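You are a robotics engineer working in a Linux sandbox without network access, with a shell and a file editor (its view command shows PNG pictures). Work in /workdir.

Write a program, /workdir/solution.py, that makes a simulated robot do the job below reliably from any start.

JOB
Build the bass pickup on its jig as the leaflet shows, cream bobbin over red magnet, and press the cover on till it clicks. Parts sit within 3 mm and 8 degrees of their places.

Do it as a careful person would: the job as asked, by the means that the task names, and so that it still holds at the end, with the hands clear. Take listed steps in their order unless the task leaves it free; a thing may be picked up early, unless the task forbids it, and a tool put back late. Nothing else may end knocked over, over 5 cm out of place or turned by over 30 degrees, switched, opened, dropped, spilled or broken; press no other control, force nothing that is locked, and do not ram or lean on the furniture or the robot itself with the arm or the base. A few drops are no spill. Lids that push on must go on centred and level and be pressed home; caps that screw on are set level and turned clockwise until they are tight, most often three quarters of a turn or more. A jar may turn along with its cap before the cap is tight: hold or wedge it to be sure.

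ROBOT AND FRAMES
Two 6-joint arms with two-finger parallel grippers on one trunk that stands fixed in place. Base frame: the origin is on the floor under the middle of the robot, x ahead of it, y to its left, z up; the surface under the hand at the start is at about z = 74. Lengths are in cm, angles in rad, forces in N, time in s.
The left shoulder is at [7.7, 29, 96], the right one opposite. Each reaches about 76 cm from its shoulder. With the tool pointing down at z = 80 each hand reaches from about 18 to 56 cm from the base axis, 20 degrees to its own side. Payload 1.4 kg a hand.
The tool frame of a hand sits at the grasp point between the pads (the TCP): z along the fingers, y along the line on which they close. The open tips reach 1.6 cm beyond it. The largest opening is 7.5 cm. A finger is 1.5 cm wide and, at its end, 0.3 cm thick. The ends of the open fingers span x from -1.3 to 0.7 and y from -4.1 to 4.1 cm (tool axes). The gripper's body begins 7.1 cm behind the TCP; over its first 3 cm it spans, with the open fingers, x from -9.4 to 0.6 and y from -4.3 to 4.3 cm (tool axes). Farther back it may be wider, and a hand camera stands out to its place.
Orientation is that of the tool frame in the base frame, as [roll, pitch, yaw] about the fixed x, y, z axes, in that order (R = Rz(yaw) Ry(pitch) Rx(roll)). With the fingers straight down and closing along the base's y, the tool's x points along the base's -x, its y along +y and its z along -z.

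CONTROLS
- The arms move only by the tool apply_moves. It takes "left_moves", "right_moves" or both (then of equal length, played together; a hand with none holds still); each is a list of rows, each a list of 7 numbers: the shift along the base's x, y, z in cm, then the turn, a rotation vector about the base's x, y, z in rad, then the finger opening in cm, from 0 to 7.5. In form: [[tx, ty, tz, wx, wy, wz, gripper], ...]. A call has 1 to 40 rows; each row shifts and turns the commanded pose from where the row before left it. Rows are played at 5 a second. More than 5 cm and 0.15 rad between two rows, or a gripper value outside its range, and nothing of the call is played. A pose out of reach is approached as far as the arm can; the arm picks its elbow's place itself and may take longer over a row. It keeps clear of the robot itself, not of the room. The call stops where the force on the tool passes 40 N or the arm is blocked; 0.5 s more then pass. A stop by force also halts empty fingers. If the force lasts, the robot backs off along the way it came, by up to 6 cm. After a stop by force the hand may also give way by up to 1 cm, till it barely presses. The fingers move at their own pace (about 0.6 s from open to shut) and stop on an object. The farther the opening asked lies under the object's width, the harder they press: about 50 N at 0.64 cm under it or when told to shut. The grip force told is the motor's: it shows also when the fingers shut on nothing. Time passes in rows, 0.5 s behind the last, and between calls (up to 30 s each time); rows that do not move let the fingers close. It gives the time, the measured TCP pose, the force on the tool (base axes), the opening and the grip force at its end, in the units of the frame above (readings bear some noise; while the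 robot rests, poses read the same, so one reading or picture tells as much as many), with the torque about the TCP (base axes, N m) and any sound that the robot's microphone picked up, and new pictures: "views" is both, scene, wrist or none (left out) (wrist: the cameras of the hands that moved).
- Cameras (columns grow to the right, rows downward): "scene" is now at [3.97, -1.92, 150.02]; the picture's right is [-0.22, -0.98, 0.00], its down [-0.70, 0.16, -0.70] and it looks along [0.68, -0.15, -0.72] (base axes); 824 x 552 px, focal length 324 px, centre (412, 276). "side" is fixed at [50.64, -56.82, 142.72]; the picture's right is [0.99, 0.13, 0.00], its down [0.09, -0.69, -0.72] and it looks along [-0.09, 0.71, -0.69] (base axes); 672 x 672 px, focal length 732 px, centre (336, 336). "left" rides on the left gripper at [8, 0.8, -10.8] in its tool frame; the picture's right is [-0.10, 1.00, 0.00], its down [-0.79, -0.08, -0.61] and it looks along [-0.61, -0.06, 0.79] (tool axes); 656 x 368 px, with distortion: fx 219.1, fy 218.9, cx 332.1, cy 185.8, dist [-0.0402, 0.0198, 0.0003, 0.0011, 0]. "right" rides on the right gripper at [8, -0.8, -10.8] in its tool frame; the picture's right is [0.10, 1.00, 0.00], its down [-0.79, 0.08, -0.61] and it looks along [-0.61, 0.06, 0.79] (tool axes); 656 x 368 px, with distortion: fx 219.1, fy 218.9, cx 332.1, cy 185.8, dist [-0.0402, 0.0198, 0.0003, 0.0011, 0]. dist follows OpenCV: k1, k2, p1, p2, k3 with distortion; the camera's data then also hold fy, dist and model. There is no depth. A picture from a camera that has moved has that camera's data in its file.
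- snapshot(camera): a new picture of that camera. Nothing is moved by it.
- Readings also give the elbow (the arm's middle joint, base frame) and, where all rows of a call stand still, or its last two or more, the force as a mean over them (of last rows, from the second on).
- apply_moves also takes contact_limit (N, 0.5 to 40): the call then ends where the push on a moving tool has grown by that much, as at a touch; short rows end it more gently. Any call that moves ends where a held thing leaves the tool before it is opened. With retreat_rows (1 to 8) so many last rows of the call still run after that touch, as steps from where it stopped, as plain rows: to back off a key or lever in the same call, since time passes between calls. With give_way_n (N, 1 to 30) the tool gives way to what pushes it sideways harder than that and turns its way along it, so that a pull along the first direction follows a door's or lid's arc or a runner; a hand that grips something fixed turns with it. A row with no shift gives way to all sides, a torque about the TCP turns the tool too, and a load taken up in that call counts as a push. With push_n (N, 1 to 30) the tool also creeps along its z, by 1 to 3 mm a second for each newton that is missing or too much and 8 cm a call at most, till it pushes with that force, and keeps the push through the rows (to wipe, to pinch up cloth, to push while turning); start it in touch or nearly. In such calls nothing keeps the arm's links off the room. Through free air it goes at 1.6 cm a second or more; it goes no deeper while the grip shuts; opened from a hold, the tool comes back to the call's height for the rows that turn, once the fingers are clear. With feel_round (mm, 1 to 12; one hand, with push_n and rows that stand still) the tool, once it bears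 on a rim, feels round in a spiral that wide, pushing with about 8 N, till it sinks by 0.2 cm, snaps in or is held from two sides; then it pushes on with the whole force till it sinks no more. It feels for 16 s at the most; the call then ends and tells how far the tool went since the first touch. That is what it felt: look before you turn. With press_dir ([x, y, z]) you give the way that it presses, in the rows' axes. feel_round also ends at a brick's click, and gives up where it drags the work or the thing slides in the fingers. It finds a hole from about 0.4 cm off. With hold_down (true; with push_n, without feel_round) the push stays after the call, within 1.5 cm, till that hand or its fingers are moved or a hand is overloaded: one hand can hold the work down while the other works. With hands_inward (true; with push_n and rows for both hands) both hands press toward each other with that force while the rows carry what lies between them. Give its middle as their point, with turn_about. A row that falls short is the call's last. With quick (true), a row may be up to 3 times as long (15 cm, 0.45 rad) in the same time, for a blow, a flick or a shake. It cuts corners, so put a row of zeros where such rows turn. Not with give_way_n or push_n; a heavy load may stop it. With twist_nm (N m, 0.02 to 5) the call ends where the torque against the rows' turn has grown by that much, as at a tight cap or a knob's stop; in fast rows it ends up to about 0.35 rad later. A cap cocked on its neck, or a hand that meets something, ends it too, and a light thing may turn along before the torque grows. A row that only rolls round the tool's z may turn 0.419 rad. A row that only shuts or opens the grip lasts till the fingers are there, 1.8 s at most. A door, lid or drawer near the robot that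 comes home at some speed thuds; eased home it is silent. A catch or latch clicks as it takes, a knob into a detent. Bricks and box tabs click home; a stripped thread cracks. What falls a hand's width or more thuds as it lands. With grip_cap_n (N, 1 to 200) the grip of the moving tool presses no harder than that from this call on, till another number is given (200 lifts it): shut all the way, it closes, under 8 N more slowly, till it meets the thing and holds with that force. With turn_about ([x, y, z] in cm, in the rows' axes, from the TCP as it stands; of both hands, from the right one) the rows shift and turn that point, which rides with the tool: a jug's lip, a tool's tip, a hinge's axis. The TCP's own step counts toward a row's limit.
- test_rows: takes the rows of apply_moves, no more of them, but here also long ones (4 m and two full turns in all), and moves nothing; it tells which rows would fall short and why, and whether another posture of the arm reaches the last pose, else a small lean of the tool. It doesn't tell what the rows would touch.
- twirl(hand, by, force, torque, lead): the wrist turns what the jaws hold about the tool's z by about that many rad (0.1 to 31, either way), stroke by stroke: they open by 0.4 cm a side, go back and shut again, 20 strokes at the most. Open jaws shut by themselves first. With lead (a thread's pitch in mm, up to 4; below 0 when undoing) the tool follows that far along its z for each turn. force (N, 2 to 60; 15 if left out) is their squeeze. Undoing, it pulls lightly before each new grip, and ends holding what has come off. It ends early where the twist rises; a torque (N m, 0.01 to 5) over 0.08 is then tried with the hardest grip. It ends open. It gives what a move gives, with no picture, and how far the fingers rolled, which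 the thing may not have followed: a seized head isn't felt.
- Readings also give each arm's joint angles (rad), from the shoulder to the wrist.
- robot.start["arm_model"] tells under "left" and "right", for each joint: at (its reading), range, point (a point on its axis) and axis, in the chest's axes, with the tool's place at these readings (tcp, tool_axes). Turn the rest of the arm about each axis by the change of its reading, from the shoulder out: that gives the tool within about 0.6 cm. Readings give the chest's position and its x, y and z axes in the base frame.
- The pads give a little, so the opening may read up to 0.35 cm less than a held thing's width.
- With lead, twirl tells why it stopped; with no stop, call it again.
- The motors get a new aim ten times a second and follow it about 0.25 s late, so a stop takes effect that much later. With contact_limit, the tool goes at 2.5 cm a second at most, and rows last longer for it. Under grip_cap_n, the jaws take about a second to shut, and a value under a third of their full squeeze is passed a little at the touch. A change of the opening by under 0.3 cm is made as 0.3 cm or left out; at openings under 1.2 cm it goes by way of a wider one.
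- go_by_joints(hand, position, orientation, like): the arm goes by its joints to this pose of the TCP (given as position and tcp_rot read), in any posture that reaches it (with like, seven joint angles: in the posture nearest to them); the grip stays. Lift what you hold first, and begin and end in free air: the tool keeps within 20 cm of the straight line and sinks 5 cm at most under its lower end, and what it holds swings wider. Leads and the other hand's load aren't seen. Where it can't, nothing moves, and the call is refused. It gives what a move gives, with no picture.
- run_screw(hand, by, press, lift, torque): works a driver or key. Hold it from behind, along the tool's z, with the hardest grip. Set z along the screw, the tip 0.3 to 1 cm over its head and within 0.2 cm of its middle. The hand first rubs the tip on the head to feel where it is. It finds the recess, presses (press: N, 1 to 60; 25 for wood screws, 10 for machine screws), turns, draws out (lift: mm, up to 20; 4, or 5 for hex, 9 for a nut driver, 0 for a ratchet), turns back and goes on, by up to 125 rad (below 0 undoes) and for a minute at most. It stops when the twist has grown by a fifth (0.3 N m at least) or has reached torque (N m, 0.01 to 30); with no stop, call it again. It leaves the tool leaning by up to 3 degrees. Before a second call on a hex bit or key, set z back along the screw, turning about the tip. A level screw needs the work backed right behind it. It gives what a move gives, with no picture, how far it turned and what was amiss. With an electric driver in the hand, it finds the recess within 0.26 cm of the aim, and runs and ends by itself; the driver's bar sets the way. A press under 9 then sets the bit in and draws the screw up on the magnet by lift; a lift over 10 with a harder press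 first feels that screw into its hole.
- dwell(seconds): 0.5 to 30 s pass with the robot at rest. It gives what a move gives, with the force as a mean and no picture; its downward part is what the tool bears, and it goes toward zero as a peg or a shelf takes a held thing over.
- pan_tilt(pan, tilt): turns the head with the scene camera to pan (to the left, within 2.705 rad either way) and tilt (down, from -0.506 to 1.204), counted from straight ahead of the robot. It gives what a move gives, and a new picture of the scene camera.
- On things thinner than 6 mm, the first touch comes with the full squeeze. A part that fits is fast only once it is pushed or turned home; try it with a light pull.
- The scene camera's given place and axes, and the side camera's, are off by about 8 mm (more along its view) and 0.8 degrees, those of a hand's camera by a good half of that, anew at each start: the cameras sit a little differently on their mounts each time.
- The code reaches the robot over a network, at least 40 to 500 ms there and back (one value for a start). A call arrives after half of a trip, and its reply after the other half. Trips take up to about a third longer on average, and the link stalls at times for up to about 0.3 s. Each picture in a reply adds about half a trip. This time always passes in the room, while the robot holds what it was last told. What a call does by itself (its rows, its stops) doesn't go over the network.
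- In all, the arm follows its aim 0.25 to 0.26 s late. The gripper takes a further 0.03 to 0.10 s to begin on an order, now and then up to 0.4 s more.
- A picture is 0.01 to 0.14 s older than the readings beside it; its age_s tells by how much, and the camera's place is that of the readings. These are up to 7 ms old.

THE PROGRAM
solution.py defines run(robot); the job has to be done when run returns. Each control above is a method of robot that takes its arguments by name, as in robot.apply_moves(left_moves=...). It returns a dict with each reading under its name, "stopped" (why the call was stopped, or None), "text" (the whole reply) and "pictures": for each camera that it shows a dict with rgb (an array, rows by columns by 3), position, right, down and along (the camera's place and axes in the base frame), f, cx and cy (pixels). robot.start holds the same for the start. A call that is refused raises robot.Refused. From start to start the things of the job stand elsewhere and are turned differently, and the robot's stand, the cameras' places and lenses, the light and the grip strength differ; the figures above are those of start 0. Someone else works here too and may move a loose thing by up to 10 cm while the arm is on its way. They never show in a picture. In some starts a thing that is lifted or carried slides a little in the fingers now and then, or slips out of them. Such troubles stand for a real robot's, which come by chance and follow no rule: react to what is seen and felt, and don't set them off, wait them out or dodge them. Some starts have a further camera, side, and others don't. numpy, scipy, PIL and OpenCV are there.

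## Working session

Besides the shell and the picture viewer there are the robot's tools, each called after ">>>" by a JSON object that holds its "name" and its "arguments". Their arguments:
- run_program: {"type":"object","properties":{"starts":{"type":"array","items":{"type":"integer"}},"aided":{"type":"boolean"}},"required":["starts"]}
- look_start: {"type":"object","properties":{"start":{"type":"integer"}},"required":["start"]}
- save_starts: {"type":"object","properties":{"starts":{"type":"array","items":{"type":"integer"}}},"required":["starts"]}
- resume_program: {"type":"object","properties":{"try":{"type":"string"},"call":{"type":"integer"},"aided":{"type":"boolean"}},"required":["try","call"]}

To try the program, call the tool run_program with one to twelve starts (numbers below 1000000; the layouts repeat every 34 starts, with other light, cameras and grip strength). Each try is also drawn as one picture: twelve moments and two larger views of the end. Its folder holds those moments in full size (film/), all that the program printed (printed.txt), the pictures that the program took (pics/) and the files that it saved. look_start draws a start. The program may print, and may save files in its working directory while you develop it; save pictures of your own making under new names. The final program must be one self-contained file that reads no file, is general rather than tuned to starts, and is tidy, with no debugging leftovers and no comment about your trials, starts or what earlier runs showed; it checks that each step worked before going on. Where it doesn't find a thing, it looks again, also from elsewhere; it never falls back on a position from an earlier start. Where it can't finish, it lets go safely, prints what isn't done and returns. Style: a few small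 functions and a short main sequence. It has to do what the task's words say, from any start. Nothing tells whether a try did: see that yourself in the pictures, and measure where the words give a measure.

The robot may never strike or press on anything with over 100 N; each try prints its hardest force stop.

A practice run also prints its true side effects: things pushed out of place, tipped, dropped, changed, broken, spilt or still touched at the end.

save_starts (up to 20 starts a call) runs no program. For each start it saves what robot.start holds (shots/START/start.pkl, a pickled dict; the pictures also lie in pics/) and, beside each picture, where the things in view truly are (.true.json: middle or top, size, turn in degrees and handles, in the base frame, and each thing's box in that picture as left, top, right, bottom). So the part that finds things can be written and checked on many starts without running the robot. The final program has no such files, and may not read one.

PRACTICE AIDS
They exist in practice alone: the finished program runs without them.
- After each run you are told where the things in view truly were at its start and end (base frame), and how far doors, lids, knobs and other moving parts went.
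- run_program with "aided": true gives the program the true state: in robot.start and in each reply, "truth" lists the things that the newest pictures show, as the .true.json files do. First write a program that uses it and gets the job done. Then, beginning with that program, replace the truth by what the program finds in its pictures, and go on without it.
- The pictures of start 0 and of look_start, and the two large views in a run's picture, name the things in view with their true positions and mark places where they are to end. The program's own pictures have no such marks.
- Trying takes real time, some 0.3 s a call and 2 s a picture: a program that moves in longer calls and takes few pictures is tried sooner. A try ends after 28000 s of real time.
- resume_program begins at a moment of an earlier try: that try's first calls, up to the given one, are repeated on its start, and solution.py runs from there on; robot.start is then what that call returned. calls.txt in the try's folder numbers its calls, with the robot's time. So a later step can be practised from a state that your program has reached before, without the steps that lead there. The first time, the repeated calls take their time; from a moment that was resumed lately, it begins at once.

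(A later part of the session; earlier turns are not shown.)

```bash
cd /workdir && ls && wc -l src/*.py dev/hook.py && cat src/a_geom.py src/b_vision.py
```

```text
__pycache__
ba.pkl
ba.py
cams.pkl
dev
err.pkl
ev.py
fing.py
fing2.py
fv.pkl
geo.py
kin.py
m0.png
m1.png
mk.sh
mkstate.py
mont.py
ov.py
pics
runs
shots
sim0.py
sm.sh
solution.py
src
start0
t1.py
t10.py
t11.py
t12.py
t13.py
t14.py
t15.py
t16.py
t17.py
t18.py
t19.py
t2.py
t20.py
t21.py
t22.py
t23.py
t3.py
t4.py
t5.py
t6.py
t7.py
t8.py
t9.py
tl.py
trc.sh
  191 src/a_geom.py
  224 src/b_vision.py
  188 src/c_arm.py
  212 src/d_job.py
  257 src/e_work.py
  106 dev/hook.py
 1178 total
"""Builds a bass pickup on its jig with two soft-jointed arms.

The parts are found by colour and measured by fitting their edges in the hand
cameras' pictures. Every grasp and every placing is checked, and tried again
where it has failed. Lengths are in cm; poses are 4 x 4 matrices.
"""
from collections import namedtuple
from itertools import product

import cv2
import numpy as np
from numpy.linalg import inv, norm
from scipy.spatial import ConvexHull
from scipy.spatial.transform import Rotation

TABLE = 74.0
UP = np.array([0.0, 0.0, 1.0])
RNG = np.random.default_rng(0)


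# ---------------------------------------------------------------- geometry

def unit(v):
    return v / np.maximum(norm(v, axis=-1, keepdims=True), 1e-12)


def pose(place=(0, 0, 0), turn=(0, 0, 0)):
    """A pose from a place and a rotation matrix or vector."""
    turn = np.array(turn, float)
    T = np.eye(4)
    T[:3, :3] = turn if turn.ndim == 2 else cv2.Rodrigues(turn)[0]
    T[:3, 3] = place
    return T


def spin(axis, degrees):
    return pose(turn=np.eye(3)[axis] * np.radians(degrees))


def level(x, y, z, yaw):
    return pose((x, y, z)) @ spin(2, yaw)


def heading(T):
    return np.degrees(np.arctan2(T[1, 0], T[0, 0]))


def apply(T, points):
    return np.asarray(points) @ T[:3, :3].T + T[:3, 3]


def nudge(T, step):
    """T shifted by step[:3] and turned by step[3:] about its own origin."""
    moved = pose(turn=step[3:]) @ T
    moved[:3, 3] = T[:3, 3] + step[:3]
    return moved


def gap(A, B):
    """The step that nudges A onto B."""
    turn = Rotation.from_matrix(B[:3, :3] @ A[:3, :3].T).as_rotvec()
    return np.r_[B[:3, 3] - A[:3, 3], turn]


def tilt(T):
    return np.degrees(np.arccos(np.clip(T[2, 2], -1, 1)))


def raised(T, height):
    return pose((0, 0, height)) @ T


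def doubt(*sd):
    """A pose covariance from three deviations in cm and three in degrees."""
    return np.diag(np.r_[sd[:3], np.radians(sd[3:])] ** 2)


# ------------------------------------------------------------------ shapes
# An edge sample is a row: point, direction, the normals of the two faces that
# meet there, and a radius where it stands for the side of a rod.

def line(a, b, count, face=UP, other=None, radius=0.0):
    a, b = np.array(a, float), np.array(b, float)
    along = np.linspace(0, 1, count + 2)[1:-1]
    rest = np.r_[unit(b - a), face, face if other is None else other, radius]
    return np.c_[a + np.outer(along, b - a), np.tile(rest, (count, 1))]


def arc(x, y, z, radius, count, start=0.0, span=360.0, foot=False):
    angle = np.radians(start + span * (np.arange(count) + 0.5) / count)
    out = np.c_[np.cos(angle), np.sin(angle), 0 * angle]
    face = out if foot else 0 * out + UP
    return np.c_[radius * out + (x, y, z), np.cross(UP, out), face, face, 0 * angle]


def outline(length, width, z, radius=0.0, y=0.0, foot=False, pitch=0.4):
    """The rim of a rounded rectangle: a top face, or the foot of its walls."""
    rows = []
    for k, (sx, sy) in enumerate([(1, 1), (-1, 1), (-1, -1), (1, -1)]):
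        corner = np.array([sx * (length / 2 - radius), y + sy * (width / 2 - radius), z])
        out = spin(2, 90 * k)[:3, 0]
        run = (length if k % 2 else width) - 2 * radius
        end = corner + radius * out
        rows.append(line(end - run * np.cross(UP, out), end, round(run / pitch), out if foot else UP))
        if radius:
            rows.append(arc(*corner, radius, round(5 * radius), 90 * k, 90, foot))
    return np.vstack(rows)


def rod(x, y, z0, z1, radius, count):
    return np.vstack([line((x, y, z0), (x, y, z1), count, radius=s * radius) for s in (1, -1)])


def carried(T, edges):
    return np.c_[apply(T, edges[:, :3]), (edges[:, 3:12].reshape(-1, 3) @ T[:3, :3].T).reshape(-1, 9), edges[:, 12]]


def block(length, width, z0, z1, x=0.0, y=0.0):
    return np.array(list(product((x - length / 2, x + length / 2), (y - width / 2, y + width / 2), (z0, z1))))


def bar_edges(size, counts):
    rows = []
    for axis, sa, sb in product(range(3), (1, -1), (1, -1)):
        along, a, b = np.roll(np.eye(3), -axis, 0)
        middle, half = (sa * a + sb * b) * size / 2, along * size / 2
        rows.append(line(middle - half, middle + half, counts[axis], sa * a, sb * b))
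    return np.vstack(rows)


def frame_points(*size):
    return bar_edges(np.array(size), [2 + int(side / 0.4) for side in size])[:, :3]


def plate_edges():
    rows = []
    for sx, sy in product((1, -1), repeat=2):
        rim = np.array([(0, 2.5, 0), (4.66, 2.5, 0), (4.66, 0.81, 0), (5.5, 0.51, 0), (5.73, 0, 0)]) * (sx, sy, 1)
        for a, b, count in zip(rim, rim[1:], (11, 5, 2, 1)):
            out = sx * sy * unit(np.cross(UP, b - a))
            rows += [line(a + 0.125 * UP, b + 0.125 * UP, count), line(a - 0.125 * UP, b - 0.125 * UP, count, out)]
        rows += [rod(3.9 * sx, 1.1 * sy, 0.2, 1.25, 0.15, 3), arc(5.2 * sx, 0, 0.125, 0.23, 4, 90 - 90 * sy, 180)]
    return np.vstack(rows)


def finger_edges(opening):
    rows = []
    for s in (1, -1):
        path = np.array([(-3.333, 0, -2.5), (-0.709, 0, 1.315), (0.706, 0, 1.315), (0.706, 0.234, 1.315),
                         (0.706, 0.708, -1.355), (0.706, 2.2, -4.916)])
        path[:, 1] = s * (path[:, 1] + opening / 2)
        rows += [line(a, b, n, (1, 0, 0)) for a, b, n in zip(path, path[1:], (16, 0, 1, 10, 16))]
    return np.vstack(rows)


def finger_hulls(opening):
    cuts = [(1.32, -0.71, 0.24), (-1.36, -2.55, 0.71), (-4.9, -4.6, 2.2), (-7.0, -6.0, 2.8)]
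    return [np.array([(x, s * (opening / 2 + y), z) for z, back, thick in pair
                      for x, y in ((0.71, 0), (0.71, thick), (back, 0), (back, 0.2))])
            for s in (1, -1) for pair in (cuts[:2], cuts[1:])]


def finger_points(opening):
    return np.vstack([np.linspace(hull[i], hull[j], 12) for hull in finger_hulls(opening)
                      for i, j in ((0, 4), (1, 5), (2, 6), (0, 2), (1, 3))])


POLE_X = 1.95 * np.array([-1.5, -0.5, 0.5, 1.5])
GRIPPER_BODY = block(10.1, 11.0, -11.0, -6.9, x=-4.35)
HAND_BULK = np.vstack([frame_points(10, width, height)[::2] - (4.4, 0, back)
                       for width, height, back in ((8.6, 3, 8.6), (11, 4, 12.1), (8, 13, 20.6))])
CAMERA_BULK = frame_points(4.2, 4.2, 2.3)[::2] - (0, 0, 1.15)
SIZES = dict(jig=(15, 9.6, 2.0), tray=(14, 7, 1.15), rest=(3.5, 2.0, 0.3), plate=(9.3, 5.0, 0.25), magnet=(7.2, 1.2, 0.6),
             bobbin=(8.6, 2.1, 1.2), cover=(9.15, 4.83, 2.1), pole=(0.95, 0.95, 1.8))
BOXES = dict(plate=[block(9.3, 5, -0.125, 0.125), block(8.1, 2.5, 0, 1.5)],
             rest=[block(0.95, 5.9, -0.15, 0.75, x=x) for x in (2.2, -2.2)],
             amplifier=[block(14.2, 32, 0, 5.8, x=-7.1), block(6, 28, 0, 11.8, x=-3.5), block(7, 29.4, 0, 17.5, x=-10.2)])
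EDGES = dict(
    jig=[outline(15, 9.6, 1, 0.5, pitch=0.5)]
    + [e for s in (1, -1) for e in (outline(3.4, 1.29, 1, y=3.72 * s), arc(-6.6 * s, 3.6 * s, 1, 0.35, 8),
                                    rod(5.2 * s, 0, 1.1, 1.8, 0.195, 3))],
    tray=[outline(14, 7, 0.575, 0.4, pitch=0.5)],
    rest=[line((x, -2.9, 0.75), (x, 2.9, 0.75), 14) for x in (2.68, 1.72, -1.72, -2.68)]
    + [line((-1.7, y, 0.15), (1.7, y, 0.15), 8) for y in (1, -1)],
    plate=[plate_edges()],
    magnet=[bar_edges(np.array([7.16, 1.165, 0.57]), (14, 8, 3))],
    bobbin=[outline(8.6, 2.11, 0.6, 0.85)] + [arc(x, 0, 0.6, 0.485, 12) for x in POLE_X]
    + [arc(x, 0, 0.6, 0.17, 6) for x in (3.9, -3.9)],
    cover=[outline(9.15, 4.83, 1.05, 0.77), outline(9.15, 4.83, -1.05, 0.77, foot=True)]
    + [arc(x, y, 1.05, 0.527, 10) for x, y in product(POLE_X, (1.1, -1.1))],
    pole=[rod(0, 0, -0.85, 0.85, 0.475, 8), arc(0, 0, 0.9, 0.44, 14), arc(0, 0, -0.87, 0.46, 14, foot=True)])


# ------------------------------------------------------------------ vision

# Colour against the bench's wood: brightness, red over green, green over blue.
COLOURS = dict(jig=(0.5, -0.24, -0.13), tray=(0.0, -0.6, -0.7), rest=(0.2, -0.3, -0.02), plate=(-0.05, -0.12, 0.41),
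               red=(-0.35, 0.72, -0.33), blue=(-0.2, -0.6, -0.92), cream=(0.68, -0.35, -0.38),
               black=(-0.55, -0.24, -0.4), cover=(-0.8, -0.28, -0.41), amplifier=(-0.55, 0.36, -0.36))
HUES = dict(red=((0, 1, -0.8), 0.5), blue=((0, -0.5, -1), 0.85))  # the plane that parts a magnet's colour from the rest
TINT = np.array([[1 / 3, 1, 0], [1 / 3, -1, 1], [1 / 3, 0, -1]])
CELL = 0.2
FAINT = 0.33  # the least share of a thing's edges that must show in a picture
Fit = namedtuple("Fit", "match seen pose cov")  # match: the share of the seen samples that lie on picture edges


class Thing:
    """Something on the bench. While a hand holds it, its pose is in that hand's frame."""

    def __init__(self, name, kind):
        self.name, self.kind, self.size = name, kind, np.array(SIZES[kind], float)
        self.edges, self.hull = np.vstack(EDGES[kind]), block(*self.size[:2], -self.size[2] / 2, self.size[2] / 2)
        self.boxes = BOXES.get(kind, [self.hull])
        self.pose, self.holder, self.match = np.eye(4), None, 0.0
        self.base, self.offset, self.fixed, self.taken = None, None, False, False

    def seats(self):
        """Its place in the pickup, either way round."""
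        return [self.base.pose @ self.offset @ spin(2, turn) for turn in (0, 180)]

    def misfit(self):
        """The step from its seat to where it is, and how far each of its corners is from its place."""
        T = self.holder.pose @ self.pose if self.holder else self.pose
        seat = max(self.seats(), key=lambda S: S[:3, 0] @ T[:3, 0])
        if self.kind == "pole":
            seat = level(*seat[:3, 3], heading(T))
        return gap(seat, T), apply(inv(seat) @ T, self.hull) - self.hull


class View:
    """One picture with its lens, and the camera's pose as the robot reads it."""

    def __init__(self, shot):
        self.focal = np.array([shot["f"], shot.get("fy", shot["f"])])
        self.centre = np.array([shot["cx"], shot["cy"]])
        self.lens = np.array(shot.get("dist", [0] * 5), float)
        axes = np.array([shot["right"], shot["down"], shot["along"]]).T
        self.pose = pose(shot["position"], Rotation.from_matrix(axes).as_matrix())
        self.image = cv2.GaussianBlur(np.asarray(shot["rgb"], np.float32), (0, 0), 0.6)
        self.used = False
        every = np.log(self.image[::3, ::3].reshape(-1, 3) + 8) @ TINT
        wood = (abs(every[:, 1] - 0.43) < 0.17) & (abs(every[:, 2] - 0.58) < 0.27) & (every[:, 0] > 4.2)
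        self.wood = np.median(every[wood], 0) if wood.sum() > 200 else (4.85, 0.42, 0.58)

    def project(self, points):
        x, y = (points[:, :2] / np.maximum(points[:, 2:], 0.5)).T
        k1, k2, p1, p2 = self.lens[:4]
        r = np.minimum(x * x + y * y, 5)
        k = 1 + k1 * r + k2 * r * r
        bent = np.c_[x * k + 2 * p1 * x * y + p2 * (r + 2 * x * x), y * k + 2 * p2 * x * y + p1 * (r + 2 * y * y)]
        return bent * self.focal + self.centre

    def inside(self, pixels):
        return ((pixels > 3) & (pixels < np.array(self.image.shape[1::-1]) - 4)).all(-1)

    def sample(self, pixels):
        return cv2.remap(self.image, pixels.astype(np.float32), None, cv2.INTER_CUBIC, borderMode=cv2.BORDER_REPLICATE)

    def tints(self, pixels):
        """Colours at these pixels, relative to the wood in the picture."""
        return np.log(np.maximum(self.sample(pixels), 0) + 8) @ TINT - self.wood


def hidden(points, hull):
    """Which of these points, in the camera's frame, lie behind the convex hull."""
    planes = ConvexHull(hull).equations
    rate = points @ planes[:, :3].T
    depth = -planes[:, 3] / np.where(abs(rate) < 1e-9, 1e-9, rate)
    enter, leave = np.where(rate < 0, depth, -9).max(1), np.where(rate >= 0, depth, 9).min(1)
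    return (enter < leave) & (enter < 0.99) & (leave > 0)


def likeness(tints, name):
    colour = np.array(COLOURS[name])
    leeway = np.r_[0.25 if colour[0] > 0.4 else 0.45, np.full(2, 0.06 + 0.22 * norm(colour[1:]))]
    return np.exp(-0.5 * (((tints - colour) / leeway) ** 2).sum(-1))


def colour_map(view, camera, name, middle, reach, hulls=()):
    """A level grid about middle, and how much each of its cells has the named colour."""
    ticks = np.arange(-reach, reach, CELL)
    grid = np.stack(np.meshgrid(ticks, ticks, [0], indexing="ij"), -1)[:, :, 0] + middle
    points = apply(inv(camera), grid.reshape(-1, 3))
    pixels = view.project(points)
    seen = view.inside(pixels) & (points[:, 2] > 2)
    for hull in hulls:
        seen[seen] = ~hidden(points[seen], hull)
    alike = likeness(view.tints(pixels.reshape(len(ticks), -1, 2)), name)
    return grid, np.where(seen.reshape(alike.shape), np.minimum(2 * alike, 1), 0.3).astype(np.float32)


def find(view, camera, thing, middle, reach, hulls=()):
    """The best level pose of a thing by colour and outline, near middle, and its score."""
    rise = 0 if thing.kind in ("magnet", "cover") else thing.size[2] / 2
    grid, alike = colour_map(view, camera, thing.name, middle + rise * UP, reach + 6, hulls)
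    away = norm(grid[..., :2] - middle[:2], axis=-1)
    handicap = np.where(away > reach, 9, 0.1 * away / reach)
    half = int(thing.size[0] / 2 / CELL) + 12
    u, v = np.mgrid[-half:half + 1, -half:half + 1] * CELL
    best = (-9, None)
    for yaw in np.arange(0, 180, 3):
        c, s = np.cos(np.radians(yaw)), np.sin(np.radians(yaw))
        beyond = np.maximum(abs(c * u + s * v) - thing.size[0] / 2, abs(c * v - s * u) - thing.size[1] / 2)
        core = np.clip(0.5 - beyond / CELL, 0, 1)
        ring = np.clip(0.5 - (beyond - 0.9) / CELL, 0, 1) - core
        score = cv2.filter2D(alike, -1, core / core.sum() - ring / ring.sum()) - handicap
        at = np.unravel_index(score.argmax(), score.shape)
        if score[at] > best[0]:
            best = (score[at], level(*grid[at][:2], middle[2], yaw))
    return best[1], best[0]


def trace(view, edges, T):
    """Camera points, pixels and picture normals of edge samples, and which face the camera."""
    points, along = apply(T, edges[:, :3]), edges[:, 3:6] @ T[:3, :3].T
    points = points + edges[:, 12:] * unit(np.cross(along, points))
    pixels = view.project(points)
    run = view.project(points + 0.01 * along) - pixels
    sight = unit(points) @ T[:3, :3]
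    facing = np.minimum((edges[:, 6:9] * sight).sum(1), (edges[:, 9:12] * sight).sum(1)) < -0.12
    facing = np.where(edges[:, 12] != 0, norm(np.cross(edges[:, 3:6], sight), axis=1) > 0.4, facing)
    return points, pixels, unit(np.c_[run[:, 1], -run[:, 0]]), facing & (points[:, 2] > 2) & view.inside(pixels)


def silhouette(edges, T):
    """Those of a bar's edges that bound it as seen from the camera."""
    sight = unit(apply(T, edges[:, :3])) @ T[:3, :3]
    bounding = ((edges[:, 6:9] * sight).sum(1) < 0) != ((edges[:, 9:12] * sight).sum(1) < 0)
    return np.c_[edges[:, :6], -sight, -sight, edges[:, 12]][bounding]


def edge_peaks(view, pixels, normals, radius, hue):
    """The four strongest picture edges along each normal, as offsets in pixels and weights; with a hue, those that bound it."""
    steps = np.arange(-radius - 1.5, radius + 1.6, 0.5)
    path = pixels[:, None] + steps[None, :, None] * normals[:, None]
    side = 0.8 * np.c_[-normals[:, 1], normals[:, 0]][:, None]
    one, two = view.sample(path + side), view.sample(path - side)
    slope = norm((one + two)[:, 2:] - (one + two)[:, :-2], axis=2) / 2
    strength = np.maximum(slope - 0.5 * norm(one - two, axis=2)[:, 1:-1], 0)[:, 1:-1]
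    a, b, c = slope[:, :-2], slope[:, 1:-1], slope[:, 2:]
    weight = ((b > a) & (b >= c)) * strength ** 1.5 / (strength ** 1.5 + 40)
    if hue:
        own = [np.clip((view.tints(path[:, 2:-2] + s * normals[:, None]) @ hue[0] - hue[1]) / 0.2 + 0.5, 0, 1) for s in (2, -2)]
        weight = np.sqrt(weight) * abs(own[0] - own[1])
    offset = steps[2:-2] + 0.25 * np.clip((a - c) / np.minimum(a - 2 * b + c, -1e-6), -1, 1)
    top = np.argsort(-weight, 1)[:, :4]
    return np.take_along_axis(offset, top, 1), np.take_along_axis(weight, top, 1)


def align(slopes, offsets, weights, prior, home, starts, widths):
    """From many starts, the step that lays most samples on picture edges."""
    steps = starts
    for width in widths:
        near = weights * np.exp(-0.5 * ((offsets - (steps @ slopes.T)[..., None]) / width) ** 2)
        share = near / (near.sum(2, keepdims=True) + 0.25) / (width + 0.15) ** 2
        info = (slopes.T * share.sum(2)[:, None]) @ slopes + prior
        steps = np.linalg.solve(info, ((share * offsets).sum(2) @ slopes + prior @ home)[..., None])[..., 0]
    match = (weights * np.exp(-0.5 * ((offsets - (steps @ slopes.T)[..., None]) / 0.7) ** 2)).max(2)
    best = (match.sum(1) - 0.25 * (((steps - home) @ prior) * (steps - home)).sum(1)).argmax()
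    return steps[best], inv(info[best]), match[best]


def linearise(view, edges, place, T):
    """Pixels and normals of the seen edge samples, and how the pixels move with the pose."""
    _, pixels, normals, seen = trace(view, edges, place(T))
    moves = np.stack([trace(view, edges, place(nudge(T, d)))[1] - pixels for d in 1e-5 * np.eye(6)], -1) / 1e-5
    return pixels[seen], normals[seen], moves[seen], edges[seen]


def fit(shots, start, cov, guess=None, hue=None):
    """Move a pose within its covariance till the edges fit the pictures.

    A shot is a view, the edges that it may show, and the function that takes the pose to the edges' pose
    before the camera. A guess is a rough value of that for the first shot.
    """
    x, spread = np.zeros(6), cov + 1e-9 * np.eye(6)
    prior = inv(spread)
    for _ in range(0 if guess is None else 3):
        pixels, _, moves, edges = linearise(*shots[0], nudge(start, x))
        A, b = moves.reshape(-1, 6), (trace(shots[0][0], edges, guess)[1] - pixels).ravel()
        trust = 0.25 / max(len(edges), 1)
        spread = inv(trust * A.T @ A + prior)
        x = x + spread @ (trust * A.T @ b - prior @ x)
    for scale, tries, widths in ((1, 80, (3, 3, 2, 2, 1.4, 1, 0.8)), (0.35, 30, (1.5, 1.2, 1, 0.8, 0.7)),
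                                 (0, 1, (0.9, 0.7, 0.6, 0.5)), (0, 1, (0.6, 0.5, 0.5))):
        starts = scale * RNG.standard_normal((tries, 6)) @ np.linalg.cholesky(spread).T
        starts[0] = 0
        clues = []
        for shot in shots:
            pixels, normals, moves, _ = linearise(*shot, nudge(start, x))
            if len(pixels) < 8:
                return Fit(0.0, 0, start, cov)
            slopes = np.einsum("ni,nid->nd", normals, moves)
            clues.append((slopes, *edge_peaks(shot[0], pixels, normals, np.clip(2.5 * (starts @ slopes.T).std(), 3, 16), hue)))
        step, result, match = align(*map(np.vstack, zip(*clues)), prior, -x, starts, widths)
        x = x + step
    return Fit(match.mean(), len(match), nudge(start, x), result)


def visible(thing, T, hulls):
    """The edges of a thing, at pose T before the camera, that the hulls do not hide."""
    edges = silhouette(thing.edges, T) if thing.name in HUES else thing.edges
    return edges[~np.any([hidden(apply(T, edges[:, :3]), hull) for hull in hulls], 0)]


def measure(thing, sights, *options):
    """Find the thing's pose. An option is a pose, its covariance, and by how much its match must beat the others'."""
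    fits = [fit([(view, visible(thing, frame @ T, hulls), frame.__matmul__) for view, frame, hulls in sights],
                T, cov, hue=HUES.get(thing.name)) for T, cov, _ in options]
    most = max(found.seen for found in fits) + 1
    best = fits[np.argmax([found.match * np.sqrt(found.seen / most) - option[2] for found, option in zip(fits, options)])]
    thing.match = best.match
    if best.match > FAINT:
        thing.pose = best.pose
    return best.match > FAINT
```

```bash
cd /workdir && cat src/c_arm.py
```

```text
# -------------------------------------------------------------------- arms

JOINTS = [0, 1, 3, 4, 5, 6]
FRICTION = np.array([4.5, 18, 16, 16, 8, 8]) * 1e-3  # how far each joint trails its command
BACKLASH = np.array([2.5, 1.6, 1.2, 2.0, 4.5, 2.0]) * 1e-3
MOST_SAG = np.array([8, 35, 50, 50, 15, 8]) * 1e-3
STIFFNESS = np.array([80, 80, 80, 10, 10, 10.0])  # N m per rad
CORNER = np.array([0.55, 0, 1.63])  # the fingertips' corner on the camera's side


class Mishap(Exception):
    """A step did not go as planned."""


def attitude(yaw, lean):
    """Fingers down, the camera behind them as seen along yaw, the tips leant away from it."""
    return spin(2, yaw) @ spin(1, 180 - lean)


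class Hand:
    """An arm whose pose is the true one, as far as its camera has shown the readings' errors."""

    def __init__(self, robot, side):
        self.robot, self.side, self.sign = robot, side, 1 if side == "left" else -1
        model, chest = robot.start["arm_model"][side], np.array(robot.start["chest position"])
        self.q = self.zero = np.array(model["at"])[JOINTS]
        self.ends = (np.array(model["range"])[JOINTS] + np.outer([0.02, 0.02, 0.2, 0.02, 0.02, 0.02], (1, -1))).T
        self.limits = self.ends + np.outer((1, -1), [0.08, 0.08, 0.08, 0.05, 0.08, 0.03])
        self.points, self.axes = np.array(model["point"])[JOINTS] + chest, unit(np.array(model["axis"])[JOINTS])
        self.tool = pose(model["tcp"] + chest, Rotation.from_matrix(np.array(model["tool_axes"]).T).as_matrix())
        self.bias = np.zeros(9)  # six joint offsets and a shift of the base
        self.bias_cov = np.diag([0.025, 0.006, 0.008, 0.035, 0.03, 0.04, 1.5, 1.3, 0.3]) ** 2
        self.sag, self.way, self.grip, self.clicked = np.zeros(6), np.zeros(6), 7.5, False
        self.read(robot.start)
        self.command = self.q
        self.eye = inv(self.reading) @ self.view.pose

    def chain(self, q):
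        """The tool's pose at these joint angles, and its Jacobian."""
        T, points, axes = np.eye(4), [], []
        for point, axis, angle in zip(self.points, self.axes, q - self.zero):
            points.append(apply(T, point))
            axes.append(T[:3, :3] @ axis)
            turn = cv2.Rodrigues(axis * angle)[0]
            T = T @ pose(point - turn @ point, turn)
        T = T @ self.tool
        return T, np.c_[np.cross(axes, T[:3, 3] - points), axes].T

    def solve(self, target, q, limits=(-9, 9)):
        """Joint angles as near to the target as the limits allow, and the miss that is left."""
        scale = np.array([1, 1, 1, 12, 12, 12])
        for _ in range(25):
            T, J = self.chain(q)
            miss, J = gap(T, target) * scale, J * scale[:, None]
            if norm(miss) < 1e-3:
                break
            pull = J.T @ miss
            J = J * ~((q <= limits[0]) & (pull < 0) | (q >= limits[1]) & (pull > 0))
            step = np.linalg.solve(J.T @ J + np.eye(6), J.T @ miss)
            q = np.clip(q + step / max(1, abs(step).max() / 0.4), *limits)
        return q, norm(miss)

    def joints(self, target, q=None, margin=0.0):
        """The joint readings at which the tool truly is at the target, and the miss."""
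        q = np.array([0, 0.9, 1.1, 0.8, 1.57, 0]) if q is None else q
        q, miss = self.solve(pose(-self.bias[6:]) @ target, q + self.bias[:6],
                             self.limits + self.bias[:6] + np.outer((1, -1), margin))
        return q - self.bias[:6], miss

    def reaches(self, target, margin):
        return self.joints(target, margin=margin)[1] < 0.03 and self.joints(raised(target, 2.5))[1] < 0.3

    def at(self, q):
        return pose(self.bias[6:]) @ self.chain(q + self.bias[:6])[0]

    def sees(self, thing):
        """From the frame in which the thing's pose is given to the camera's."""
        return inv(self.eye if thing.holder is self else self.pose @ self.eye)

    def bulk(self):
        return np.vstack([HAND_BULK, apply(self.eye, CAMERA_BULK)])

    def hulls(self):
        return [apply(inv(self.eye), hull) for hull in finger_hulls(self.opening) + [GRIPPER_BODY]]

    def read(self, reply):
        self.reply, self.opening = reply, reply[self.side + "_opening"]
        self.clicked |= any(line.startswith("heard") and ("snap" in line or "click" in line) for line in reply["text"].split("\n"))
        shots = reply.get("pictures") or {}
        self.view = View(shots[self.side]) if self.side in shots else None
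        turn = Rotation.from_euler("xyz", reply[self.side + "_tcp_rot"]).as_matrix()
        self.reading = pose(reply[self.side + "_position"], turn)
        self.q = self.solve(self.reading, np.array(reply[self.side + "_joint angles"])[JOINTS])[0]
        self.predict()

    def predict(self):
        T, J = self.chain(self.q + self.bias[:6])
        self.pose, self.slopes = pose(self.bias[6:]) @ T, np.c_[J, np.eye(6)[:, :3]]
        self.cov = self.slopes @ self.bias_cov @ self.slopes.T

    def loosen(self, factor):
        self.bias_cov = self.bias_cov + np.diag(factor * np.r_[BACKLASH, 0.03, 0.03, 0.03]) ** 2
        self.predict()

    def learn(self, seen, cov):
        """Take in a measured pose of the tool."""
        gain = self.bias_cov @ self.slopes.T @ inv(self.cov)
        self.bias_cov = self.bias_cov - gain @ (self.cov - cov) @ gain.T
        for _ in range(2):
            self.bias = self.bias + gain @ gap(self.pose, seen)
            self.predict()

    def play(self, path, grip=None, look=False, **options):
        """Command these joint angles, one set a row."""
        self.grip = self.grip if grip is None else float(np.clip(grip, 0, 7.5))
        rows, before, path = [], self.chain(self.command)[0], np.clip(path, *self.ends)
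        for q in path:
            after = self.chain(q)[0]
            step = gap(before, after)
            count = int(max(norm(step[:3]) / 4.8, norm(step[3:]) / 0.145)) + 1
            rows += [[*map(float, step / count), self.grip]] * count
            before = after
        while rows:
            batch, rows = rows[:40], rows[40:]
            if look and not rows:
                options["views"] = "wrist"
            self.read(self.robot.apply_moves(**{self.side + "_moves": batch}, **options))
            if self.reply["stopped"] or "out of reach" in self.reply["text"]:
                self.command = self.q
                raise Mishap(self.reply["stopped"] or "out of reach")
        self.command = path[-1]

    def hold(self, rows=1, **options):
        self.play([self.command] * rows, **options)

    def restate(self):
        """In free air, give the robot the commanded pose afresh, as the rows only tell its changes."""
        T = self.chain(self.command)[0]
        self.read(self.robot.go_by_joints(hand=self.side, position=T[:3, 3].tolist(), like=self.reply[self.side + "_joint angles"],
                                          orientation=Rotation.from_matrix(T[:3, :3]).as_euler("xyz").tolist()))

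    def route(self, corners):
        """Rows of joint angles through these ones."""
        path = []
        for q, goal in zip(corners, corners[1:]):
            step = gap(self.at(q), self.at(goal))
            count = int(max(norm(step[:3]) / 3, norm(step[3:]) / 0.13, abs(goal - q).max() / 0.15)) + 1
            path += list(np.linspace(q, goal, count + 1)[1:])

    def rise(self, height, **options):
        """Straight up from where the tool is, all joints starting together."""
        back = self.joints(raised(self.pose, height), self.q)[0] - self.q
        start = self.q + self.sag + np.clip(back / abs(back).max() * 5, -1, 1) * FRICTION
        self.play([start + back * k for k in (0, 0.08, 0.2, 0.4, 0.7, 1, 1)], **options)

    def strain(self, force):
        """How far the joint commands must lead for the tool to push down with this force."""
        return -force * self.chain(self.q)[1][2] / 100 / STIFFNESS

    def settle(self, target, lift=1.2, **options):
        """Come down onto the target in free air, always the same way, so that the joints' friction repeats."""
        q = self.joints(target, self.q)[0]
        back = self.joints(raised(target, lift), q)[0] - q
        self.way = np.where((back < 0) & np.isin(range(6), (1, 2, 3)), -1, 1)
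        aim, back = q + self.sag - self.way * FRICTION, back + 0.008 * self.way
        self.play([aim + back + 2 * self.way * FRICTION] * 3 + [aim + back * 0.6 ** k for k in range(7)] + [aim] * 2, **options)
        self.sag = np.clip(self.sag + 0.8 * np.clip(q - self.q, -0.03, 0.03), -MOST_SAG, MOST_SAG)

    def ease(self, target, within, **options):
        """Settle on the target again and again, till the tool is about that near to it."""
        for tolerance in within * np.array([1, 1, 1.2, 1.5, 2, 3]):
            self.settle(target, **options)
            if norm(gap(target, self.pose)[:3] * (0.6, 0.6, 1)) < tolerance:
                return
        raise Mishap("the hand does not get where it should")

    def sink(self, depth, force, **options):
        """After settling, go on straight down by that much, and then push with that force."""
        down = self.joints(raised(self.pose, -depth), self.q)[0] - self.q
        path = [self.command + down * k for k in np.linspace(0, 1, 3 + int(3 * depth))[1:]]
        self.play(path + [path[-1] + self.strain(force) * k for k in (0, 0.3, 0.6, 1, 1)], **options)

    def relax(self):
        """After sinking, stop pushing but stay there."""
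        self.play(np.linspace(self.command, self.q + self.sag - self.way * FRICTION, 4)[1:])
```

```bash
cd /workdir && cat src/d_job.py
```

```text
# ------------------------------------------------------------------- bench

AHEAD = np.array([46, 3, TABLE])
EASY = np.array([0.05, 0.05, 0.5, 0.15, 0.05, 0.05])  # how far the joints keep from their limits for fine work


def distance(points, T, corners):
    """How far the nearest point stays outside the box with these corners at pose T."""
    local = apply(inv(T), points)
    return np.maximum(corners.min(0) - local, local - corners.max(0)).max(1).min()


def upright(part):
    """The roll that brings the part's z nearest to up, and its size in the rolled axes."""
    roll = max((spin(0, angle) for angle in (0, 90, 180, 270)), key=lambda turn: (part.pose @ turn)[2, 2])
    return roll, abs(roll[:3, :3].T @ part.size)


class Bench:
    """What is known of the things on the bench."""

    def __init__(self, robot):
        self.robot = robot
        self.hands = Hand(robot, "left"), Hand(robot, "right")
        self.jig, self.tray, self.rest = (Thing(name, name) for name in ("jig", "tray", "rest"))
        self.parts, self.amplifier = [], []
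        plate = self.add("plate", "plate", self.jig, 0, 0, 1.125)
        self.add("red", "magnet", plate, 0, 1.1, 0.425)
        self.add("blue", "magnet", plate, 0, -1.1, 0.425)
        cream = self.add("cream", "bobbin", plate, 0, 1.1, 1.325)
        black = self.add("black", "bobbin", plate, 0, -1.1, 1.325)
        self.poles = [self.add("pole", "pole", bobbin, x, 0, 0.3, -65) for bobbin in (black, cream) for x in POLE_X[::-1]]
        self.add("cover", "cover", plate, 0, 0, 1.175)
        self.things = [self.jig, self.tray, self.rest] + self.parts
        self.jig.fixed = True

    def add(self, name, kind, base, x, y, z, yaw=0):
        part = Thing(name, kind)
        part.base, part.offset = base, level(x, y, z, yaw)
        self.parts.append(part)
        return part

    def room(self, points, *without):
        """How far these points stay from the table and all that stands on it."""
        boxes = [(t.pose, box) for t in self.things if not t.holder and t not in without for box in t.boxes]
        return min(points[:, 2].min() - TABLE, *(distance(points, *box) for box in boxes + self.amplifier))

    def admits(self, hand, tool, part=None, room=0.4, margin=0 * EASY):
        """Whether the hand can be at this pose, clear of all but the part."""
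        return self.room(apply(tool, hand.bulk()), part) > room and hand.reaches(tool, margin)

    def travel(self, hand, target, **options):
        """Go to the target by the lowest way that is clear."""
        start, (goal, miss) = hand.command - hand.sag, hand.joints(target)
        if miss > 1.5:
            raise Mishap("the place is out of reach")
        loads = [apply(t.pose, frame_points(*t.size)) for t in self.parts if t.holder is hand]
        points = np.vstack([hand.bulk(), finger_points(hand.opening), *loads])
        ways, low = [], min(hand.pose[2, 3], target[2, 3])
        for height in low + np.array([0, 1.5, 3, 5, 8, 12, 17, 22]):
            tops = [hand.joints(raised(hand.at(q), max(height - hand.at(q)[2, 3], 0)), q)[0] for q in (start, goal)]
            clear = min(self.room(apply(hand.at(q), points)) for q in np.linspace(*tops, 30))
            ways.append((clear, hand.route([start, *tops] + [goal] * 4)))
            if clear > min(1.2 + 0.06 * norm(gap(hand.pose, target)[:3]), 3):
                break
        hand.play(max(ways, key=lambda way: way[0])[1] + hand.sag, **options)

    def park(self, *hands):
        """Out of the head camera's way, and high over everything."""
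        for hand in hands:
            rest = pose((24, 34 * hand.sign, 102)) @ attitude(0, 0)
            if norm(hand.pose[:3, 3] - rest[:3, 3]) > 4:
                self.travel(hand, rest)
                hand.restate()

    def call(self, hand):
        """Make way for this hand."""
        self.park(*(other for other in self.hands if other is not hand))

    def overview(self, pan=0.0, tilt=1.0):
        self.park(*self.hands)
        return View(self.robot.pan_tilt(pan=pan, tilt=tilt)["pictures"]["scene"])

    def find_fixtures(self, view):
        """The jig with its red side, the tray with its poles, the magnets' rest and the amplifier."""
        hulls = []
        for thing in self.jig, self.tray, self.rest:
            thing.pose, thing.match = find(view, view.pose, thing, AHEAD + thing.size[2] / 2 * UP, 28, hulls)
            hulls.append(apply(inv(view.pose) @ thing.pose, 1.15 * thing.hull))
        labels = apply(inv(view.pose) @ self.jig.pose, [(x, y, 1) for y in (3.7, -3.7) for x in np.linspace(-1.5, 1.5, 9)])
        redness = view.tints(view.project(labels).reshape(2, -1, 2))[..., 1].mean(1)
        self.jig.pose = self.jig.pose @ spin(2, 180 * (redness[1] > redness[0]))
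        sockets = apply(self.tray.pose, list(product((5.4, 1.8, -1.8, -5.4), (1.9, -1.9), [0.925])))
        for pole, socket in zip(self.poles, sorted(sockets, key=lambda p: 2 * p[0] + p[1])):
            pole.pose = level(*socket, heading(self.jig.pose @ pole.offset))
        grid, alike = colour_map(view, view.pose, "amplifier", AHEAD + 5 * UP, 45)
        red = cv2.morphologyEx(np.uint8((alike > 0.6) & (grid[..., 0] < 66)), cv2.MORPH_OPEN, np.ones((4, 4)))
        _, blobs, stats, _ = cv2.connectedComponentsWithStats(red)
        if len(stats) > 1 and stats[1:, 4].max() * CELL ** 2 > 20:
            chassis = grid[blobs == 1 + stats[1:, 4].argmax()]
            end = chassis[abs(chassis[:, 1]).argmin(), 1]
            self.amplifier = [(pose((chassis[:, 0].max(), end + np.copysign(16, end), TABLE)), box) for box in BOXES["amplifier"]]

    def find_parts(self, view):
        hulls = [apply(inv(view.pose) @ t.pose, 1.1 * t.hull) for t in self.things if t.fixed and t.kind not in ("jig", "plate")]
        for part in self.parts:
            if not part.fixed and part.kind != "pole":
                rise = dict(plate=1.2, magnet=0.3).get(part.kind, 0) + part.size[2] / 2
                part.pose, part.match = find(view, view.pose, part, AHEAD + rise * UP, 28, hulls)

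    def hulls(self, hand, without):
        """The hulls of the hand and of all things but one, in the hand camera's frame."""
        return hand.hulls() + [apply(hand.sees(t) @ t.pose, t.hull) for t in self.things if t is not without and t.holder in (None, hand)]

    def orient(self, hand, guess=None):
        """Correct the hand's pose by the things that stand fast, in its newest picture."""
        hand.view.used = True
        edges = np.vstack([carried(t.pose, visible(t, hand.sees(t) @ t.pose, self.hulls(hand, t)))
                           for t in self.things if t.fixed and t.kind != "magnet"])
        usual = hand.bias_cov
        for slack, enough in ((1, 25), (5, 60)):
            hand.loosen(slack)
            found = fit([(hand.view, edges, lambda T: inv(T @ hand.eye))], hand.pose, hand.cov, guess)
            if found.match > 0.45 and found.seen >= enough:
                hand.learn(found.pose, found.cov)
                return True
        hand.bias_cov = usual
        hand.loosen(1)
        return False

    def sight(self, hand, thing):
        """The hand's view, the way from the thing's frame of reference to the camera's, and what may hide the thing."""
        if hand.view is None:
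            hand.hold(look=True)
        if not hand.view.used:
            self.orient(hand)
        return hand.view, hand.sees(thing), self.hulls(hand, thing)

    def look(self, hand, thing, cov):
        return measure(thing, [self.sight(hand, thing)], (thing.pose, cov, 0))

    def search(self, hand, thing, reach):
        """The thing's level pose by its colour in the hand's newest picture, or None."""
        camera = hand.pose @ hand.eye
        guess, score = find(hand.view, camera, thing, thing.pose[:3, 3], reach, hand.hulls())
        return guess @ spin(2, 180 * (guess[:3, 0] @ thing.pose[:3, 0] < 0)) if score > 0.25 else None

    def look_down(self, hand, thing, aside=0):
        """A sight of the thing from above, or from that much farther toward the hand's other side."""
        away = thing.pose[:3, 3] - hand.points[1]
        above = level(*thing.pose[:3, 3], np.degrees(np.arctan2(away[1], away[0])))
        views = [above @ pose((-back, -aside * hand.sign, 8 + back / 2)) @ attitude(0, 12 + 2 * back) for back in range(12)]
        self.travel(hand, next((T for T in views if self.admits(hand, T, room=2, margin=EASY)), views[-1]), grip=7.5)
        return self.sight(hand, thing)

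    def spot(self, part):
        """Measure a part that may have been moved, and may lie at any height or, a magnet, on its edge. False if it isn't there."""
        hand = min(self.hands, key=lambda h: norm(part.pose[:3, 3] - h.points[1] * (1, 0.5, 1)) + 9 * (h.pose[2, 3] > 98))
        self.call(hand)
        sights = [self.sight(hand, part)] if norm(hand.pose[:3, 3] - part.pose[:3, 3]) < 6 and part.kind != "cover" else []
        sights.append(self.look_down(hand, part))
        guess, camera, seat = self.search(hand, part, 11), (hand.pose @ hand.eye)[:3, 3], part.seats()[0]
        if guess is None:
            return False
        part.pose = guess
        if part.kind == "magnet" and len(sights) == 1:
            sights.append(self.look_down(hand, part, 10))
            self.look(hand, self.rest, doubt(0.4, 0.4, 0, 0, 0, 3))
        heights = [floor + part.size[2] / 2 for floor in (TABLE, TABLE + 1, TABLE + 2)] + [seat[2, 3] + 0.2]
        lies = [pose((guess[:3, 3] - camera) * (height + 0.3 * edge - guess[2, 3]) / (guess[2, 3] - camera[2])) @ guess @ spin(0, 90 * edge)
                for height in heights for edge in range(1 + (part.kind == "magnet"))]
        options = [(T, doubt(0.4, 0.4, 0.3, 7, 7, 4), 0) for T in lies]
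        if norm(lies[-1][:2, 3] - seat[:2, 3]) < 1.5:
            options.append((seat, doubt(0.1, 0.1, 0.03, 0.1, 0.1, 0.7), -0.1))
        if not measure(part, sights, *options):
            return False
        roll = upright(part)[0]
        if 0.5 < tilt(part.pose @ roll) < 4:
            measure(part, sights, (level(*part.pose[:3, 3], heading(part.pose)) @ inv(roll), doubt(0.2, 0.2, 0.2, 0.2, 0.2, 2), 0))
        return True

    def locate(self, part):
        """Look for the part where it was last seen, then all over the bench, and on the jig."""
        if self.spot(part):
            return
        for pan in (0, 0.35, -0.35):
            self.find_parts(self.overview(pan))
            if self.spot(part):
                return
        part.pose = part.seats()[0]
        if not self.spot(part):
            raise Mishap("it is nowhere to be seen")

    def calibrate(self, hand):
        """Find how the camera sits on the hand from the fingers, and the hand's errors from the jig."""
        self.call(hand)
        seen = 0
        for k, (yaw, lean) in enumerate([(-10, 15), (40, 10), (-70, 25)]):
            self.travel(hand, pose(self.jig.pose[:3, 3] + (-7, 7 * hand.sign, 12)) @ attitude(yaw * hand.sign, lean), look=True)
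            if k == 0:
                hand.eye = fit([(hand.view, finger_edges(hand.opening), inv)], hand.eye, doubt(0.4, 0.4, 0.55, 0.4, 0.4, 0.4)).pose
            guess = self.search(hand, self.jig, 8)
            seen += guess is not None and self.orient(hand, inv(hand.pose @ hand.eye) @ guess @ inv(self.jig.pose))
        return seen

    def measure_tray(self, hand):
        before = self.tray.pose
        self.tray.fixed = self.look(hand, self.tray, doubt(0.5, 0.5, 0, 0, 0, 3))
        for pole in self.poles:
            pole.pose = self.tray.pose @ inv(before) @ pole.pose
```

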